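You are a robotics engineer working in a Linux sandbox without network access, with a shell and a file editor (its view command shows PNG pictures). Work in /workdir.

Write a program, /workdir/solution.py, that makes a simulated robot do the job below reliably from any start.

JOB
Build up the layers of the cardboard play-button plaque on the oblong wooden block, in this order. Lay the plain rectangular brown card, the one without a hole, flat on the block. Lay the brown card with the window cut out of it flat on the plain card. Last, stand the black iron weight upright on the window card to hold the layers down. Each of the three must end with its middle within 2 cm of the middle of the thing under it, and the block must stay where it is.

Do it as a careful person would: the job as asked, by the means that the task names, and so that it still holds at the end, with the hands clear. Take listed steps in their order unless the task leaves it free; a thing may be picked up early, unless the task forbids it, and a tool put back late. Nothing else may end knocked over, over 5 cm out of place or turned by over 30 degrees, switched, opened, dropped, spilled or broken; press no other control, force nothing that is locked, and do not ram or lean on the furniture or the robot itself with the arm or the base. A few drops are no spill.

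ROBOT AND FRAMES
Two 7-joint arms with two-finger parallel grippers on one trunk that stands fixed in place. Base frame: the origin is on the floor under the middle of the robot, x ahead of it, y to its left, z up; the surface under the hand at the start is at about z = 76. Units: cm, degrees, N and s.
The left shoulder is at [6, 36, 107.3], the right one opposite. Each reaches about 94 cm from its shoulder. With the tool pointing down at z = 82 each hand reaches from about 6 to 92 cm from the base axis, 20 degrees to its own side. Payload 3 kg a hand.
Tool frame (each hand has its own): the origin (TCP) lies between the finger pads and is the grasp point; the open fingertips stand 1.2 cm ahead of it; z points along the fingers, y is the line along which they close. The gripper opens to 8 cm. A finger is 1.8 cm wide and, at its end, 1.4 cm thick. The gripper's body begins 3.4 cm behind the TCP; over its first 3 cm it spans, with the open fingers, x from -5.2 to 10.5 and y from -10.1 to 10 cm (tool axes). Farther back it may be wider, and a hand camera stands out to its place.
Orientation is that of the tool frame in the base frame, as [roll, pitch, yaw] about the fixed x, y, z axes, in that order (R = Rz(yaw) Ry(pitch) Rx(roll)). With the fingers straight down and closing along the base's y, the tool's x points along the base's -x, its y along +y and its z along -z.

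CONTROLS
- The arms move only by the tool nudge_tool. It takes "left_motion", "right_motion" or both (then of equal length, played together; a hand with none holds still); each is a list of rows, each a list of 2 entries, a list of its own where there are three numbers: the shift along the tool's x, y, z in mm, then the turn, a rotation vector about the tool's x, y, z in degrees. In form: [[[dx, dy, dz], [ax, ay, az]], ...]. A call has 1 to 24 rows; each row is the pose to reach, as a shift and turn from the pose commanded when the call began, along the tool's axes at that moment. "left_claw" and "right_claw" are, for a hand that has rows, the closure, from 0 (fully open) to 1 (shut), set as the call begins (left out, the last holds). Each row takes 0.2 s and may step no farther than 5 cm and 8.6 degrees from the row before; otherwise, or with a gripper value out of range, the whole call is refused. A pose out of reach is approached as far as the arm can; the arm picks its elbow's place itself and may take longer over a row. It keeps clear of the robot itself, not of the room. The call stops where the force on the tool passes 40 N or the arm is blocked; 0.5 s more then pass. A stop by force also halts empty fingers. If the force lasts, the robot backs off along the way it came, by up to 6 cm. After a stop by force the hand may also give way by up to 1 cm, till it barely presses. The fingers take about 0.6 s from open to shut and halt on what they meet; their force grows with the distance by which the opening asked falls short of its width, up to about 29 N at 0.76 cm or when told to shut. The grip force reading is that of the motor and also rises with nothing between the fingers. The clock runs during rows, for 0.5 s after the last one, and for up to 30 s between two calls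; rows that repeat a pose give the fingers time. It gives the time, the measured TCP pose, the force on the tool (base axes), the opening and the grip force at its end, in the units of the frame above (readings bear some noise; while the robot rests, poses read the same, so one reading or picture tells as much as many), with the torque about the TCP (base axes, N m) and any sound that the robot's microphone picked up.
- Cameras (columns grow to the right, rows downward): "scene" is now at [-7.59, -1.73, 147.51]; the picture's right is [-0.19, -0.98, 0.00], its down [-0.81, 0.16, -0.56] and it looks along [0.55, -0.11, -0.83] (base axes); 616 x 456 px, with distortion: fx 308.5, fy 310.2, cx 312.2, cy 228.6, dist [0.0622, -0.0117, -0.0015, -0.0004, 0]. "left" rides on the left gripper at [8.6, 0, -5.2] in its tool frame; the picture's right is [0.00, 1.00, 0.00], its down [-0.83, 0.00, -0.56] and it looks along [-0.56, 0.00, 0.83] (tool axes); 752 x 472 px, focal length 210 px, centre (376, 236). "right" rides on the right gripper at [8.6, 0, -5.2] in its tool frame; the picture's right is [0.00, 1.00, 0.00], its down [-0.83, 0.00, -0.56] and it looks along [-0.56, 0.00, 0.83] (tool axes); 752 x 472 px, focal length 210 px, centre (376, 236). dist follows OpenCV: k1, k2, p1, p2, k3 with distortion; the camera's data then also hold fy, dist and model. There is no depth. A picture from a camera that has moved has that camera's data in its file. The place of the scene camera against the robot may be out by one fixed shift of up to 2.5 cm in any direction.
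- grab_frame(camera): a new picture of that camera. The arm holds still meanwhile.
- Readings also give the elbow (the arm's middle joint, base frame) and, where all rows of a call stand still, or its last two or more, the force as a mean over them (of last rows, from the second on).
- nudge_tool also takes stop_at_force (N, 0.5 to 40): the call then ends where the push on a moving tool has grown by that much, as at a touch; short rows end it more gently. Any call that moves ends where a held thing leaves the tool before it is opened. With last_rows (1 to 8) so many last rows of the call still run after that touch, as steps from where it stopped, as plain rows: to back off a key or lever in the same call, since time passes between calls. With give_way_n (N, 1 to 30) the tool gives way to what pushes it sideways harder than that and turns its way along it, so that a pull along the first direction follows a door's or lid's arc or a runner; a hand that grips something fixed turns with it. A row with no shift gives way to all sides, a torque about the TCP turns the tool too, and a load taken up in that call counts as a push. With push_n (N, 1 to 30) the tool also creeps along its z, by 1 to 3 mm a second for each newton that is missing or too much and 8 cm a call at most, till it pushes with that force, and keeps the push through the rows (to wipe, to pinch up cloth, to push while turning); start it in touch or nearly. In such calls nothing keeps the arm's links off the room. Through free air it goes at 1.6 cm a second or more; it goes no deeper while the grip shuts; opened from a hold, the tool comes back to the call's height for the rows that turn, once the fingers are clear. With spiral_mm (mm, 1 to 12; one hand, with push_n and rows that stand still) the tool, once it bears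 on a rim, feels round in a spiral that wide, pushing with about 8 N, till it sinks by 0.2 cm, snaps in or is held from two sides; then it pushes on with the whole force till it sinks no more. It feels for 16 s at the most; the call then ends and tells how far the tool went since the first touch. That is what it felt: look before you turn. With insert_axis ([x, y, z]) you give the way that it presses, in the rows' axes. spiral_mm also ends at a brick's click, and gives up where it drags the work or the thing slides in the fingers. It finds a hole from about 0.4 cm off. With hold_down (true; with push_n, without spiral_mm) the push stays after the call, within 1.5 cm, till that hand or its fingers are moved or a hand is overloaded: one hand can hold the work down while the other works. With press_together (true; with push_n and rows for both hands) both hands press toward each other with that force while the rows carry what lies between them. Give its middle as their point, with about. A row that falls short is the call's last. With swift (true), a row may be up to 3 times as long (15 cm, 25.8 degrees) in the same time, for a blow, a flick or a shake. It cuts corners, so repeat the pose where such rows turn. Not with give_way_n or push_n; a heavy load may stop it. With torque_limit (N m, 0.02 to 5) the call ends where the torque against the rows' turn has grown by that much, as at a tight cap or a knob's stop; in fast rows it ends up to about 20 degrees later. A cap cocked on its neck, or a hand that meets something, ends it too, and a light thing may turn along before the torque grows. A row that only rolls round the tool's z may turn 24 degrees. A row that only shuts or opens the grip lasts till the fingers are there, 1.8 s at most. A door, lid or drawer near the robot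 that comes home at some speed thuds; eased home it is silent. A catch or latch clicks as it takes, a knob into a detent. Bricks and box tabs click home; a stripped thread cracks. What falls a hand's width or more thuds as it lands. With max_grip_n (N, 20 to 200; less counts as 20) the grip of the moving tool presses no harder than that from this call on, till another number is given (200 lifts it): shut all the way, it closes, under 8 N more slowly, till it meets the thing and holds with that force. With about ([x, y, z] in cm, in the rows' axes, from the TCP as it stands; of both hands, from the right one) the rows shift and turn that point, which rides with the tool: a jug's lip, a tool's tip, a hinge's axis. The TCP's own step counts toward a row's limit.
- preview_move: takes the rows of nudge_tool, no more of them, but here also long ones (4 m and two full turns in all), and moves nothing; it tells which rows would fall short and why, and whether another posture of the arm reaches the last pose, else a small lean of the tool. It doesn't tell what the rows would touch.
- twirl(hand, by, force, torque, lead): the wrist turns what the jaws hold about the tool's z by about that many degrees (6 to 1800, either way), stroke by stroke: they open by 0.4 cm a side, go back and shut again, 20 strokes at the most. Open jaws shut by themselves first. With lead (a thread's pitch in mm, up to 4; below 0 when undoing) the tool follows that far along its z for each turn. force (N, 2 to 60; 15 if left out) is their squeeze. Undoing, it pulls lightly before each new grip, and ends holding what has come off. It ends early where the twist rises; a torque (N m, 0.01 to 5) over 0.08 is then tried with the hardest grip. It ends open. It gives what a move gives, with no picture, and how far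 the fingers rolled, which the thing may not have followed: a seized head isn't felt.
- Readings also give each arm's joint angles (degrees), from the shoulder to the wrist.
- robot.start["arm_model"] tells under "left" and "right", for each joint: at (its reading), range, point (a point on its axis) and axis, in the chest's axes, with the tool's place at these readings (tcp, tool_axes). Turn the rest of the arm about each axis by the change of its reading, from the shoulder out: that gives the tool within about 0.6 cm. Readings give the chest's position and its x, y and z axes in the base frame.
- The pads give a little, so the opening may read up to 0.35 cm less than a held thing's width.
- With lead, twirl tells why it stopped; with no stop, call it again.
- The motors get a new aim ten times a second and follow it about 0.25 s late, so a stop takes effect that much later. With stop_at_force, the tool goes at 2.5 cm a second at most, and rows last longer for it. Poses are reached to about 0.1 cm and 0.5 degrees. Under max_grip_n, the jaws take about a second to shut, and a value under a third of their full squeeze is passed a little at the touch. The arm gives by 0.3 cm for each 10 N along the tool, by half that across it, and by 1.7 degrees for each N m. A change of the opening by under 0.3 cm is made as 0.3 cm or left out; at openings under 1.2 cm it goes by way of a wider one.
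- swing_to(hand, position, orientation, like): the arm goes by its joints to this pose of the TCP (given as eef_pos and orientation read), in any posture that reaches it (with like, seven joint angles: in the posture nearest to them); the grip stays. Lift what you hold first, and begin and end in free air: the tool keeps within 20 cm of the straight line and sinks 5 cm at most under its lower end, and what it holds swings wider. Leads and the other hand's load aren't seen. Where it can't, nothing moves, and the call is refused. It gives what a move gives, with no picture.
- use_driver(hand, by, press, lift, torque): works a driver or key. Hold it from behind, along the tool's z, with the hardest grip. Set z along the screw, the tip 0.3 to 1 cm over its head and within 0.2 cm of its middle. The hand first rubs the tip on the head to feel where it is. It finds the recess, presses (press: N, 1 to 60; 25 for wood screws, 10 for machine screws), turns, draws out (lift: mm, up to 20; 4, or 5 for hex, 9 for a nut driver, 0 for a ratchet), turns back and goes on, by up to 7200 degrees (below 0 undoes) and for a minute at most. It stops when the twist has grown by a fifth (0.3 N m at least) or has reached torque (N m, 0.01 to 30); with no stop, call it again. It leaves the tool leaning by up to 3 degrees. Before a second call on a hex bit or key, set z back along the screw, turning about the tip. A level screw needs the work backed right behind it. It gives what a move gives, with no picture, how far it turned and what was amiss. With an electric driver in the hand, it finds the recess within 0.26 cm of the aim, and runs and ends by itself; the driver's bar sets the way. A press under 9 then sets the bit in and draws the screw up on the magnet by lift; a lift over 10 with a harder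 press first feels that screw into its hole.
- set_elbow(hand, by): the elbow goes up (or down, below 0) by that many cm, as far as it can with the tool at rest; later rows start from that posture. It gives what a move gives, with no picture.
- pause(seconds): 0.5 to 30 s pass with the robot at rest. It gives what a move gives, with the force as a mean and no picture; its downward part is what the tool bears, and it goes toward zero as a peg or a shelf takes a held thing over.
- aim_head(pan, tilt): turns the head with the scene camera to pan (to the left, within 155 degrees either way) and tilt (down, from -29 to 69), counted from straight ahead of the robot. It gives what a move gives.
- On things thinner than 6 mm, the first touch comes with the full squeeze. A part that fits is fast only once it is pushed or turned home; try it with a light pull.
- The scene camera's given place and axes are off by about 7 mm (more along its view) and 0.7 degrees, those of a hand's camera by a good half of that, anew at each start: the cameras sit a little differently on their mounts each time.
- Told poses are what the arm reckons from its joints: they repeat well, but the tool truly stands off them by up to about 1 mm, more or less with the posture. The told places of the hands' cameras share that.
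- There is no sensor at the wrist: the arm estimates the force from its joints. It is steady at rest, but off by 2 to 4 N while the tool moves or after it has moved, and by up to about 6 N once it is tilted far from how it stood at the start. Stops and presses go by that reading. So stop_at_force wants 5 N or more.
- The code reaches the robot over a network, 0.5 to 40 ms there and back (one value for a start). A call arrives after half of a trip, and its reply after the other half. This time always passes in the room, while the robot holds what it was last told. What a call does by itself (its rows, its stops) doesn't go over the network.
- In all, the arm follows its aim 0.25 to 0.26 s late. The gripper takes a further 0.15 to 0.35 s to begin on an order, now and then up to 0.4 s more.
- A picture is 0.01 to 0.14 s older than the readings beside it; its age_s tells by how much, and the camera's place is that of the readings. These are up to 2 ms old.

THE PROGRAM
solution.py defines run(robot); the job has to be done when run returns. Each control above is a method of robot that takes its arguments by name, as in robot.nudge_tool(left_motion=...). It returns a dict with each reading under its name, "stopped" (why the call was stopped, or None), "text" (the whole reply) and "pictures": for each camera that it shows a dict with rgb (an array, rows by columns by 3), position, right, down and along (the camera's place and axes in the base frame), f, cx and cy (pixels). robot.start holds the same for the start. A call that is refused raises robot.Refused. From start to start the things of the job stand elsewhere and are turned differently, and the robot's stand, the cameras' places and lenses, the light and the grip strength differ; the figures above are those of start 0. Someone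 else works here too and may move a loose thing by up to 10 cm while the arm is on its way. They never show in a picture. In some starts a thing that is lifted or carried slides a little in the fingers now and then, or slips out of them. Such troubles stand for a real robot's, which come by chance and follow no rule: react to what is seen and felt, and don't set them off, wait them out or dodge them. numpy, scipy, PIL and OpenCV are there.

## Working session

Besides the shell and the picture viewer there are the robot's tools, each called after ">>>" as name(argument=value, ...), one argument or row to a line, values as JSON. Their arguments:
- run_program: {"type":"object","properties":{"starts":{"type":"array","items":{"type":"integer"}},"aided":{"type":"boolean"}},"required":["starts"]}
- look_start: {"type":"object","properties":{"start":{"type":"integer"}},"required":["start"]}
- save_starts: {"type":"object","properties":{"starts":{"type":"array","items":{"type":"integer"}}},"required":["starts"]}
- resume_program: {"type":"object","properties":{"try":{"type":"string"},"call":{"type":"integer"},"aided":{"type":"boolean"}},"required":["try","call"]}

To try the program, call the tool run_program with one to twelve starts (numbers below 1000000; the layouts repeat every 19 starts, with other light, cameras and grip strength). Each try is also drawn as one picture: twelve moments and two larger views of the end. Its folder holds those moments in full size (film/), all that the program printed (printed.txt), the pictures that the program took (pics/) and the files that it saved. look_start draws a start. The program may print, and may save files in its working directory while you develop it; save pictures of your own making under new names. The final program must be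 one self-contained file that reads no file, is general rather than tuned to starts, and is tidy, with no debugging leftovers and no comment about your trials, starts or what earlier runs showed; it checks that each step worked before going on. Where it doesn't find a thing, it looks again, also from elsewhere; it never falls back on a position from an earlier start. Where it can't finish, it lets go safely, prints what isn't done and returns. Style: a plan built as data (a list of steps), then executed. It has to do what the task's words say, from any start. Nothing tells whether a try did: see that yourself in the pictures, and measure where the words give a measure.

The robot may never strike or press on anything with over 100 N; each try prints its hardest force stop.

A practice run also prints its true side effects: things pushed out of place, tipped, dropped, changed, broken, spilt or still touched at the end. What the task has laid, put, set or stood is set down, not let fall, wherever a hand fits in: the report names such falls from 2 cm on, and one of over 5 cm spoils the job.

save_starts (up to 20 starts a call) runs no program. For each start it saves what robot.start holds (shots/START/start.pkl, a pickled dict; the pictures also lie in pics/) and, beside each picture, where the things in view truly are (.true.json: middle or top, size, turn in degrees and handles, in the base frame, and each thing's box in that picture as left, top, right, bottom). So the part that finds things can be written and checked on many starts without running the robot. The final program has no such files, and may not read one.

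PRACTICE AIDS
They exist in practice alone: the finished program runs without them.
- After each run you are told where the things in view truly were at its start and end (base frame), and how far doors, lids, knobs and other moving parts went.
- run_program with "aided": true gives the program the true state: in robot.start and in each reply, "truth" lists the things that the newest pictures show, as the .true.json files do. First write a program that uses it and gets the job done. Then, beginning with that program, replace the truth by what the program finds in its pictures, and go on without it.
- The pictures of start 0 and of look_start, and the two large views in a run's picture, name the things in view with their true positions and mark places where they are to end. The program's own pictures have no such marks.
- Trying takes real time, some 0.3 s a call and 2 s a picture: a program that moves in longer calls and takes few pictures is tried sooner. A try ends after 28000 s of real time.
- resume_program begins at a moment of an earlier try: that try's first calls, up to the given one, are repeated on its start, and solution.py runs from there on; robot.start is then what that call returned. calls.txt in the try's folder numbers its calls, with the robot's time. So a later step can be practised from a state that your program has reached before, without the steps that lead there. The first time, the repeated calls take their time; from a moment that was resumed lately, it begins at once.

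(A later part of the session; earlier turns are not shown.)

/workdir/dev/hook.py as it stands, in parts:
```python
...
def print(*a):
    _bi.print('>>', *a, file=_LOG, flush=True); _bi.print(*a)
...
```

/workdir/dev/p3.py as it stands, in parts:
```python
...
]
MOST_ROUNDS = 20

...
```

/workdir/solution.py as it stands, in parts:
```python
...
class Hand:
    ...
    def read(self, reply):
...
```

```bash
cd /workdir && sed -n 1,200p runs/016_start5/log.txt | cut -c1-170 | head -190
```

```text
1 nudg r t2 43.94 -22.07 108.89 yaw0.0 Fz -0.7 gap 8.01 0.0  {'P': [49.4, 1.4, 76.1, -90.0, 0], 'W': [59.0, 20.0, 76.1, -90.0, 0], 'G': [54.4, -16.5, 79.6, 143.0, 0], 'B'
2 nudg l t3 43.99 22.02 108.92 yaw0.0 Fz -2.2 gap 8.01 0.0  
5 aim_ r t4 43.98 -22.03 109.01 yaw0.0 Fz -0.2 gap 8.01 0.0  
      agree wooden block 69.85 -4.65 76.0 yaw 0.8 s 0.96
      agree plain card 50.05 1.60 76.0 yaw 0.8 s 0.97
      agree window card 59.75 20.25 76.0 yaw -0.8 s 0.95
      agree iron weight 55.10 -16.45 76.0 yaw 0.0 s 0.99
7 nudg l t11 37.89 45.98 110.0 yaw-0.1 Fz -1.0 gap 8.01 0.0  
8 nudg r t13 67.91 -4.65 93.05 yaw-0.1 Fz 0.1 gap 8.01 0.1  
      see wooden block 69.15 -4.95 76.0 yaw 0.0 s 0.99
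>> step: lay the plain card on the block
11 nudg r t15 50.08 1.57 89.98 yaw0.8 Fz 0.6 gap 8.01 0.0  
      see window card 59.23 19.95 76.0 yaw 0.0 s 0.98
      see iron weight 54.50 -16.32 76.0 yaw 0.0 s 0.99
      see plain card 49.55 1.40 76.0 yaw 0.0 s 0.99
13 nudg r t20 49.43 1.44 81.27 yaw0.1 Fz 0.2 gap 8.01 0.0  
      see plain card 49.50 1.45 76.0 yaw 0.0 s 0.98
15 nudg r t22 49.55 1.38 78.15 yaw-0.4 Fz -1.1 gap 8.01 0.0  
      see plain card 49.46 1.45 76.0 yaw 0.0 s 0.98
17 nudg r t24 49.53 1.44 77.24 yaw0.1 Fz -2.0 gap 8.01 0.0 TOUCH 
      see plain card 49.46 1.45 76.0 yaw 0.0 s 0.98
19 nudg r t26 49.5 1.35 77.24 yaw0.1 Fz -1.2 gap 7.36 17.5  {'P': [49.4, 1.3, 76.1, -90.0, 0]}
20 nudg r t27 49.52 1.45 78.23 yaw0.1 Fz 0.4 gap 7.36 17.2  {'P': [49.4, 1.4, 77.1, -90.0, 0]}
21 nudg r t28 54.93 -2.98 78.26 yaw0.1 Fz -0.3 gap 7.36 16.6  {'P': [54.8, -3.0, 77.2, -90.0, 0]}
22 nudg r t29 54.84 -3.11 80.77 yaw0.0 Fz -1.7 gap 7.36 17.1  {'P': [54.7, -3.1, 79.7, -90.0, 0]}
23 nudg r t30 55.65 -3.65 80.85 yaw0.1 Fz 0.0 gap 7.36 17.0  {'P': [55.5, -3.7, 79.7, -90.0, 0]}
24 nudg r t31 55.64 -3.66 81.21 yaw0.1 Fz -0.2 gap 7.36 17.3  {'P': [55.5, -3.7, 80.1, -90.0, 0]}
25 nudg r t32 57.11 -4.97 81.25 yaw-0.3 Fz -0.4 gap 7.36 16.9  {'P': [57.0, -5.0, 80.2, -90.0, 0]}
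26 nudg r t33 69.19 -4.94 81.24 yaw-0.2 Fz -0.2 gap 7.36 16.6  {'P': [69.4, -5.0, 80.1, -90.0, 0]}
      find_held plain card 69.42 -4.93 80.0 yaw -0.3 s 0.87
28 nudg r t35 69.21 -4.9 80.32 yaw-0.2 Fz 0.7 gap 7.36 17.2 TOUCH {'P': [69.4, -4.9, 79.1, -90.0, 0]}
29 nudg r t37 69.22 -4.9 80.32 yaw0.3 Fz 0.4 gap 8.01 0.1  
30 nudg r t38 69.13 -4.96 88.23 yaw0.3 Fz -0.7 gap 8.01 0.1  
      see plain card 69.61 -4.86 79.0 yaw 0.0 s 0.97
      see wooden block 69.30 -4.95 76.0 yaw 0.0 s 0.92
>> step: lay the window card on the plain card
32 nudg r t40 69.13 -4.95 92.11 yaw0.3 Fz -1.3 gap 8.01 0.2  
33 nudg r t43 37.88 -45.76 110.15 yaw-0.1 Fz -1.2 gap 8.01 0.0  
35 nudg l t46 57.74 19.97 89.89 yaw-0.1 Fz -1.2 gap 8.01 0.0  
      see iron weight 55.20 -16.42 76.0 yaw 0.0 s 0.10
      see iron weight 55.20 -16.42 76.0 yaw 0.0 s 0.10
      see window card 59.13 19.85 76.0 yaw 0.0 s 0.98
37 nudg l t50 57.66 19.94 81.17 yaw-0.1 Fz 0.6 gap 8.01 0.1  
      see window card 59.17 19.94 76.0 yaw 0.0 s 0.98
39 nudg l t52 57.65 19.95 78.07 yaw0.4 Fz -0.6 gap 8.01 0.1  
      see window card 59.10 19.94 76.0 yaw 0.0 s 0.97
41 nudg l t55 57.64 19.94 77.23 yaw-0.1 Fz 0.3 gap 8.01 0.1 TOUCH 
      see window card 59.15 19.94 76.0 yaw 0.0 s 0.97
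43 nudg l t58 57.64 20.03 77.26 yaw-0.1 Fz 0.2 gap 7.0 17.2  {'W': [59.0, 20.1, 76.1, -90.0, 0]}
44 nudg l t58 57.67 19.89 78.22 yaw-0.1 Fz -2.7 gap 7.0 16.7  {'W': [59.1, 19.9, 77.1, -90.0, 0]}
45 nudg l t61 53.16 -1.84 78.19 yaw0.0 Fz 0.6 gap 7.0 16.8  {'W': [54.5, -1.8, 77.1, -90.0, 0]}
46 nudg l t62 53.98 -2.06 78.22 yaw0.0 Fz -1.0 gap 6.97 16.8  {'W': [54.7, -2.0, 77.0, -90.0, 2]}
47 nudg l t62 54.08 -2.05 81.15 yaw0.0 Fz -2.3 gap 6.97 16.9  {'W': [54.7, -2.0, 79.9, -90.0, 2]}
48 nudg l t63 55.95 -2.44 81.29 yaw0.0 Fz -1.2 gap 6.97 16.9  {'W': [56.6, -2.4, 80.1, -90.0, 2]}
49 nudg l t64 55.91 -2.43 81.54 yaw0.0 Fz -2.1 gap 6.97 16.8  {'W': [56.6, -2.4, 80.3, -90.0, 2]}
50 nudg l t66 68.09 -4.85 81.57 yaw0.0 Fz -1.9 gap 6.97 16.9  {'W': [68.8, -4.8, 80.4, -90.0, 2]}
      find_held window card 68.95 -4.85 80.3 yaw 0.1 s 0.69
52 nudg l t68 68.12 -4.81 80.52 yaw0.0 Fz 0.1 gap 6.97 16.1 TOUCH {'P': [69.5, -5.0, 79.1, -90.0, 0], 'W': [68.8, -4.7, 79.4, -90.0, 0]}
53 nudg l t70 68.12 -4.81 80.52 yaw0.0 Fz -0.1 gap 7.98 0.1  
54 nudg l t71 68.07 -4.81 88.57 yaw0.0 Fz -2.2 gap 7.98 0.0  
      see window card 68.96 -4.91 79.3 yaw -0.8 s 0.95
      shows_under plain card True
      see wooden block 69.25 -5.14 76.0 yaw 0.0 s 0.83
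>> step: stand the weight on the window card
56 nudg l t72 68.12 -4.73 91.95 yaw-0.1 Fz -2.0 gap 7.98 0.0  
57 nudg l t76 37.75 45.75 110.19 yaw0.4 Fz -1.6 gap 7.98 0.2  
58 nudg r t81 61.18 -4.54 89.89 yaw-0.1 Fz 0.5 gap 8.01 0.0  
59 nudg r t87 61.22 -4.51 89.79 yaw-0.2 Fz 0.9 gap 0.0 0.0  
60 nudg r t91 61.09 -4.34 81.16 yaw-0.2 Fz -0.2 gap 0.0 0.1  
61 nudg r t93 61.16 -4.29 80.23 yaw0.4 Fz -1.5 gap 0.0 0.0  
62 nudg r t96 66.99 -4.38 80.31 yaw-0.1 Fz -1.0 gap 0.0 0.1  {'P': [73.3, -5.1, 79.1, -90.0, 0], 'W': [73.3, -4.9, 79.4, -90.0, 0]}
63 nudg r t97 66.99 -4.41 92.94 yaw-0.1 Fz 1.1 gap 0.0 0.2  
64 nudg r t99 67.0 -4.41 92.96 yaw-0.1 Fz 1.5 gap 7.98 0.0  
>> FAULT shove
>> trouble: test shove
65 nudg r t100 67.13 -4.89 92.98 yaw-0.1 Fz 1.0 gap 7.98 0.0  
      see window card 73.35 -4.89 79.3 yaw -1.5 s 0.91
      see window card 76.69 -4.38 76.0 yaw 0.0 s 0.51
      find_leaning window card 72.93 0.42 78.0 yaw 180.0 s -0.19 slope 34/90
      shows_under plain card True
      see wooden block 69.33 -4.95 76.0 yaw 0.0 s 0.92
67 nudg r t104 36.05 -16.26 108.98 yaw0.1 Fz -1.6 gap 7.98 0.1  
68 nudg l t106 35.86 16.01 108.88 yaw0.0 Fz -0.1 gap 7.98 0.0  
71 aim_ r t108 36.02 -16.23 109.02 yaw0.3 Fz 0.0 gap 7.98 0.1  
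      agree iron weight 54.60 -16.55 76.0 yaw 0.0 s 0.99
>> step: lay the window card on the plain card
73 nudg l t110 38.08 45.97 110.01 yaw0.0 Fz -0.9 gap 7.98 0.1  
75 nudg r t113 73.46 -4.96 90.16 yaw-1.8 Fz -1.5 gap 7.98 0.1  
      see iron weight 58.16 -19.68 76.0 yaw 0.0 s -0.55
      see iron weight 58.16 -19.68 76.0 yaw 0.0 s -0.55
      see window card 73.35 -4.85 79.3 yaw -1.5 s 0.87
77 nudg r t116 73.38 -4.88 84.52 yaw-1.7 Fz -2.5 gap 7.98 0.1  
      see window card 73.39 -4.81 79.3 yaw -0.8 s 0.90
79 nudg r t118 73.37 -4.86 81.44 yaw-0.2 Fz 0.4 gap 7.98 0.0  
      see window card 73.39 -4.85 79.3 yaw -1.5 s 0.81
81 nudg r t120 73.38 -4.85 80.63 yaw-1.8 Fz 0.3 gap 7.98 0.1  
      see window card 73.44 -4.76 79.3 yaw -0.8 s 0.86
83 nudg r t123 73.39 -4.86 80.64 yaw-1.8 Fz 0.2 gap 6.97 17.1  {'W': [73.3, -4.9, 79.4, -92.0, 0]}
84 nudg r t124 73.35 -4.86 81.55 yaw-1.8 Fz -0.3 gap 7.03 0.1  {'W': [73.2, -4.9, 79.4, -92.0, 0]}
>> trouble: the window card slipped out of the fingers
85 nudg r t126 73.34 -4.86 81.52 yaw-1.8 Fz -0.1 gap 7.98 0.0  
86 nudg r t127 73.31 -4.83 92.08 yaw-1.9 Fz 0.7 gap 7.98 0.1  
87 nudg r t128 67.13 -4.96 92.96 yaw0.1 Fz 0.5 gap 7.98 0.1  
      see window card 73.21 -4.89 79.3 yaw -2.2 s 0.88
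      see window card 76.52 -4.52 76.0 yaw -2.2 s 0.52
      find_leaning window card 72.95 0.38 78.0 yaw 178.5 s -0.22 slope 34/90
      shows_under plain card True
      see wooden block 69.25 -4.95 76.0 yaw 0.0 s 0.93
89 nudg r t132 50.05 -17.98 109.14 yaw0.1 Fz 0.3 gap 7.98 0.1  
90 nudg l t134 49.99 17.95 108.88 yaw0.0 Fz -0.2 gap 7.98 0.1  
93 aim_ r t135 50.1 -17.95 109.14 yaw0.2 Fz 0.9 gap 7.98 0.0  
      agree iron weight 54.60 -16.55 76.0 yaw 0.0 s 0.99
>> step: lay the window card on the plain card
95 nudg l t137 37.94 46.12 109.96 yaw-0.1 Fz -0.5 gap 7.98 0.1  
97 nudg r t140 73.12 -4.88 90.0 yaw-2.1 Fz 0.0 gap 7.98 0.0  
      see iron weight 57.76 -20.15 76.0 yaw 0.0 s -2.05
      see iron weight 57.76 -20.15 76.0 yaw 0.0 s -2.05
      see window card 73.29 -4.85 79.3 yaw -2.2 s 0.92
99 nudg r t143 73.29 -4.89 84.51 yaw-2.1 Fz -0.2 gap 7.98 0.1  
      see window card 73.25 -4.85 79.3 yaw -2.2 s 0.88
101 nudg r t145 73.27 -4.81 81.37 yaw-2.6 Fz -0.5 gap 7.98 0.1  
      see window card 73.29 -4.85 79.3 yaw -2.2 s 0.81
103 nudg r t147 73.29 -4.9 80.57 yaw-2.1 Fz 0.2 gap 7.98 0.1  
      see window card 73.29 -4.81 79.3 yaw -2.2 s 0.87
105 nudg r t150 73.29 -4.93 80.56 yaw-2.1 Fz -0.2 gap 6.97 17.2  
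106 nudg r t150 73.27 -4.94 81.55 yaw-2.1 Fz 1.4 gap 6.97 17.2  {'W': [73.2, -5.0, 80.4, -92.0, 1]}
107 nudg r t151 71.52 -4.83 81.57 yaw-1.2 Fz 0.4 gap 6.97 17.4  {'W': [71.4, -4.9, 80.4, -91.0, 1]}
108 nudg r t152 69.58 -4.86 81.68 yaw-0.2 Fz 0.2 gap 6.97 17.0  {'W': [69.5, -4.9, 80.5, -90.0, 0]}
      find_held window card 69.73 -4.81 80.4 yaw -0.4 s 0.81
110 nudg r t154 69.57 -4.83 80.52 yaw-0.2 Fz 0.2 gap 6.97 17.2 TOUCH {'P': [73.4, -5.0, 79.1, -90.0, 0], 'W': [69.5, -4.9, 79.4, -90.0, 0]}
111 nudg r t157 69.57 -4.83 80.53 yaw-0.2 Fz -0.2 gap 7.98 0.0  
112 nudg r t158 69.51 -4.86 88.57 yaw-0.2 Fz -1.4 gap 7.98 0.1  
      see window card 69.64 -4.85 79.3 yaw -1.5 s 0.80
      see window card 70.55 -4.20 76.0 yaw -0.8 s 0.38
      find_leaning window card 69.49 0.37 78.0 yaw 181.5 s -0.22 slope 34/90
      shows_under plain card False
      see plain card 73.30 -4.95 79.0 yaw -0.8 s 0.92
      see plain card 77.01 -5.86 76.0 yaw 3.0 s 0.56
      find_leaning plain card 77.55 -5.00 78.5 yaw -2.2 s 0.89 slope 28/0
      see wooden block 69.25 -5.00 76.0 yaw 0.0 s 0.93
>> step: lay the plain card on the block
>> the window card has to come off first
115 nudg r t162 69.53 -4.88 89.99 yaw-0.2 Fz -2.4 gap 7.98 0.1  
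116 nudg r t163 69.61 -4.87 90.06 yaw-1.2 Fz -1.7 gap 7.98 0.1  
      see iron weight 54.80 -16.19 76.0 yaw 0.0 s 0.46
      see iron weight 54.80 -16.19 76.0 yaw 0.0 s 0.46
      see window card 69.68 -4.85 79.3 yaw -1.5 s 0.82
118 nudg r t166 69.71 -4.81 84.57 yaw-1.2 Fz 1.2 gap 7.98 0.0  
      see window card 69.68 -4.78 79.3 yaw -0.8 s 0.76
120 nudg r t168 69.65 -4.79 81.34 yaw-1.0 Fz -0.5 gap 7.98 0.0  
      see window card 69.64 -4.83 79.3 yaw -0.8 s 0.74
122 nudg r t170 69.63 -4.78 80.59 yaw-1.0 Fz 1.1 gap 7.98 0.1  
      see window card 69.64 -4.78 79.3 yaw -0.8 s 0.74
124 nudg r t173 69.64 -4.77 80.61 yaw-1.0 Fz 1.0 gap 6.97 17.7  {'W': [69.5, -4.8, 79.4, -90.0, 0]}
125 nudg r t174 69.64 -4.9 81.54 yaw-1.0 Fz 0.0 gap 6.97 17.0  {'W': [69.5, -4.9, 80.3, -90.0, 0]}
126 nudg r t175 60.8 -3.73 81.61 yaw-0.2 Fz -1.0 gap 7.06 0.2  {'W': [60.7, -3.8, 80.4, -90.0, 3]}
>> trouble: the window card slipped out of the fingers
127 nudg r t177 60.78 -3.73 81.64 yaw0.0 Fz -0.5 gap 8.01 0.0  {'W': [60.5, -3.8, 78.3, -89.0, 23]}
128 nudg r t178 60.76 -3.75 92.09 yaw0.0 Fz -0.6 gap 8.01 0.1  
129 nudg r t179 67.22 -4.97 92.93 yaw0.0 Fz 1.0 gap 8.01 0.1  
      see window card 60.68 -3.79 79.3 yaw 2.2 s 0.70
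      see window card 61.09 -3.45 76.0 yaw 3.8 s 0.82
      find_leaning window card 60.84 -3.70 78.0 yaw 360.8 s 0.96 slope 22/180
      shows_under plain card True
      see wooden block 69.25 -4.93 76.0 yaw 1.5 s 0.79
131 nudg r t185 39.89 -37.88 109.07 yaw0.0 Fz 0.0 gap 8.01 0.1  
132 nudg l t186 40.08 38.01 108.96 yaw0.0 Fz -1.1 gap 7.98 0.0  
135 aim_ r t187 39.89 -37.87 109.05 yaw0.0 Fz 0.0 gap 8.01 0.0  
      agree iron weight 54.65 -16.65 76.0 yaw 0.0 s 0.99
>> step: lay the plain card on the block
>> the window card has to come off first
137 nudg l t188 37.94 45.98 110.03 yaw0.0 Fz -1.1 gap 7.98 0.1  
139 nudg r t193 68.33 -3.87 89.88 yaw-0.1 Fz -0.5 gap 8.01 0.0  
140 nudg r t198 68.27 -3.91 89.91 yaw-0.1 Fz -0.9 gap 0.0 33.7  
141 nudg r t202 68.22 -3.74 81.56 yaw-0.1 Fz 0.2 gap 0.0 33.6  
142 nudg r t204 68.19 -3.66 80.77 yaw-0.1 Fz 0.9 gap 0.0 33.5  
143 nudg r t207 61.26 -3.72 80.65 yaw-0.1 Fz -1.3 gap 0.0 33.1  {'W': [57.9, -3.8, 77.7, -90.0, 17]}
144 nudg r t208 61.28 -3.73 93.05 yaw-0.1 Fz -0.2 gap 0.0 33.5  
145 nudg r t211 61.27 -3.69 93.07 yaw-0.1 Fz -0.3 gap 8.01 0.0  
146 nudg r t212 67.17 -4.86 92.99 yaw-0.1 Fz 0.6 gap 8.01 0.0  
      see window card 58.08 -4.04 79.3 yaw 0.8 s 0.62
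      see window card 58.50 -3.54 76.0 yaw 1.5 s 0.93
      find_leaning window card 58.25 -3.75 77.6 yaw 360.0 s 0.96 slope 17/180
      shows_under plain card True
      see wooden block 69.15 -4.87 76.0 yaw 1.5 s 0.97
>> step: lay the plain card on the block
>> the window card has to come off first
148 nudg r t219 38.23 -46.21 110.08 yaw0.1 Fz 0.7 gap 8.01 0.1  
150 nudg l t224 58.39 -9.52 89.83 yaw-89.8 Fz -1.6 gap 7.98 0.1  
151 nudg l t229 58.4 -9.51 89.84 yaw-89.8 Fz -1.6 gap 0.0 0.1  
```

```bash
cd /workdir && awk 'length>120{print FILENAME": "FNR": "length}' solution.py; python3 -m pyflakes solution.py 2>&1 | head; python3 - <<'E'
import ast,re
src=open('/workdir/solution.py').read()
t=ast.parse(src)
names=set()
for n in ast.walk(t):
    if isinstance(n,(ast.FunctionDef,ast.ClassDef)): names.add(n.name)
    if isinstance(n,ast.Assign):
        for x in n.targets:
            for y in ast.walk(x):
                if isinstance(y,ast.Name): names.add(y.id)
                if isinstance(y,ast.Attribute): names.add(y.attr)
    if isinstance(n,(ast.Import,ast.ImportFrom)):
        for a in n.names: names.add(a.asname or a.name)
for n in sorted(names):
    if len(re.findall(r'\b'+re.escape(n)+r'\b',src))<2: print('once',n)
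E
grep -n -i -E "truth|hook|inject|debug|open\(|trial|start [0-9]" solution.py; cat dev/build.sh; ls dev
```

```text
python3.13: No module named pyflakes
once run
977:    def pushes_into_open(self, card):
1094:        for heading, level, distance in self.pushes_off_block(card) if place.slope else self.pushes_into_open(card):
cd /workdir; if [ "$1" = final ]; then cat dev/p1.py dev/p2.py dev/p3.py > solution.py; else cat dev/p1.py dev/p2.py dev/p3.py dev/hook.py $2 > solution.py; fi; python3 -m py_compile solution.py
build.sh
cols.py
e1.py
e2.py
e3.py
hook.py
inject.py
inject2.py
lib0.py
m.py
mkinject.py
mounts.py
off.py
p1.py
p2.py
p3.py
slides.py
slips.py
t1.py
t10.py
t2.py
t3.py
t4.py
t5.py
t6.py
t7.py
t8.py
t9.py
v1
v3
win.py
```

```bash
cd /workdir && sed -i 's/^MOST_ROUNDS = 20/MOST_ROUNDS = 24/' dev/p3.py && sh dev/build.sh final && tail -32 solution.py && md5sum solution.py
```

```text
    Step('stand the weight on the window card', WEIGHT, WINDOW),
]
MOST_ROUNDS = 24


def run(robot):
    job = Job(robot)
    lost = True
    for _ in range(MOST_ROUNDS):
        try:
            if lost:
                job.let_go()
                job.take_stock()
                lost = False
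            step = next((s for s in PLAN if not job.lies_on(s.thing, s.base)), None)
            if step is None:
                break
            print('step:', step.words)
            job.stack(step.thing, step.base)
        except (Trouble, robot.Refused) as trouble:
            print('trouble:', trouble)
            lost = True
    try:
        job.let_go()
        for hand in job.hands:
            hand.park()
    except (Trouble, robot.Refused) as trouble:
        print('trouble:', trouble)
    undone = [s.words for s in PLAN if not job.lies_on(s.thing, s.base)]
    if not job.block_stayed():
        undone.append('keep the block where it was')
    print('not done: ' + '; '.join(undone) if undone else 'done: all three layers are in place')
a8399b367639ca3fc9abc0de57e29f4a  solution.py
```

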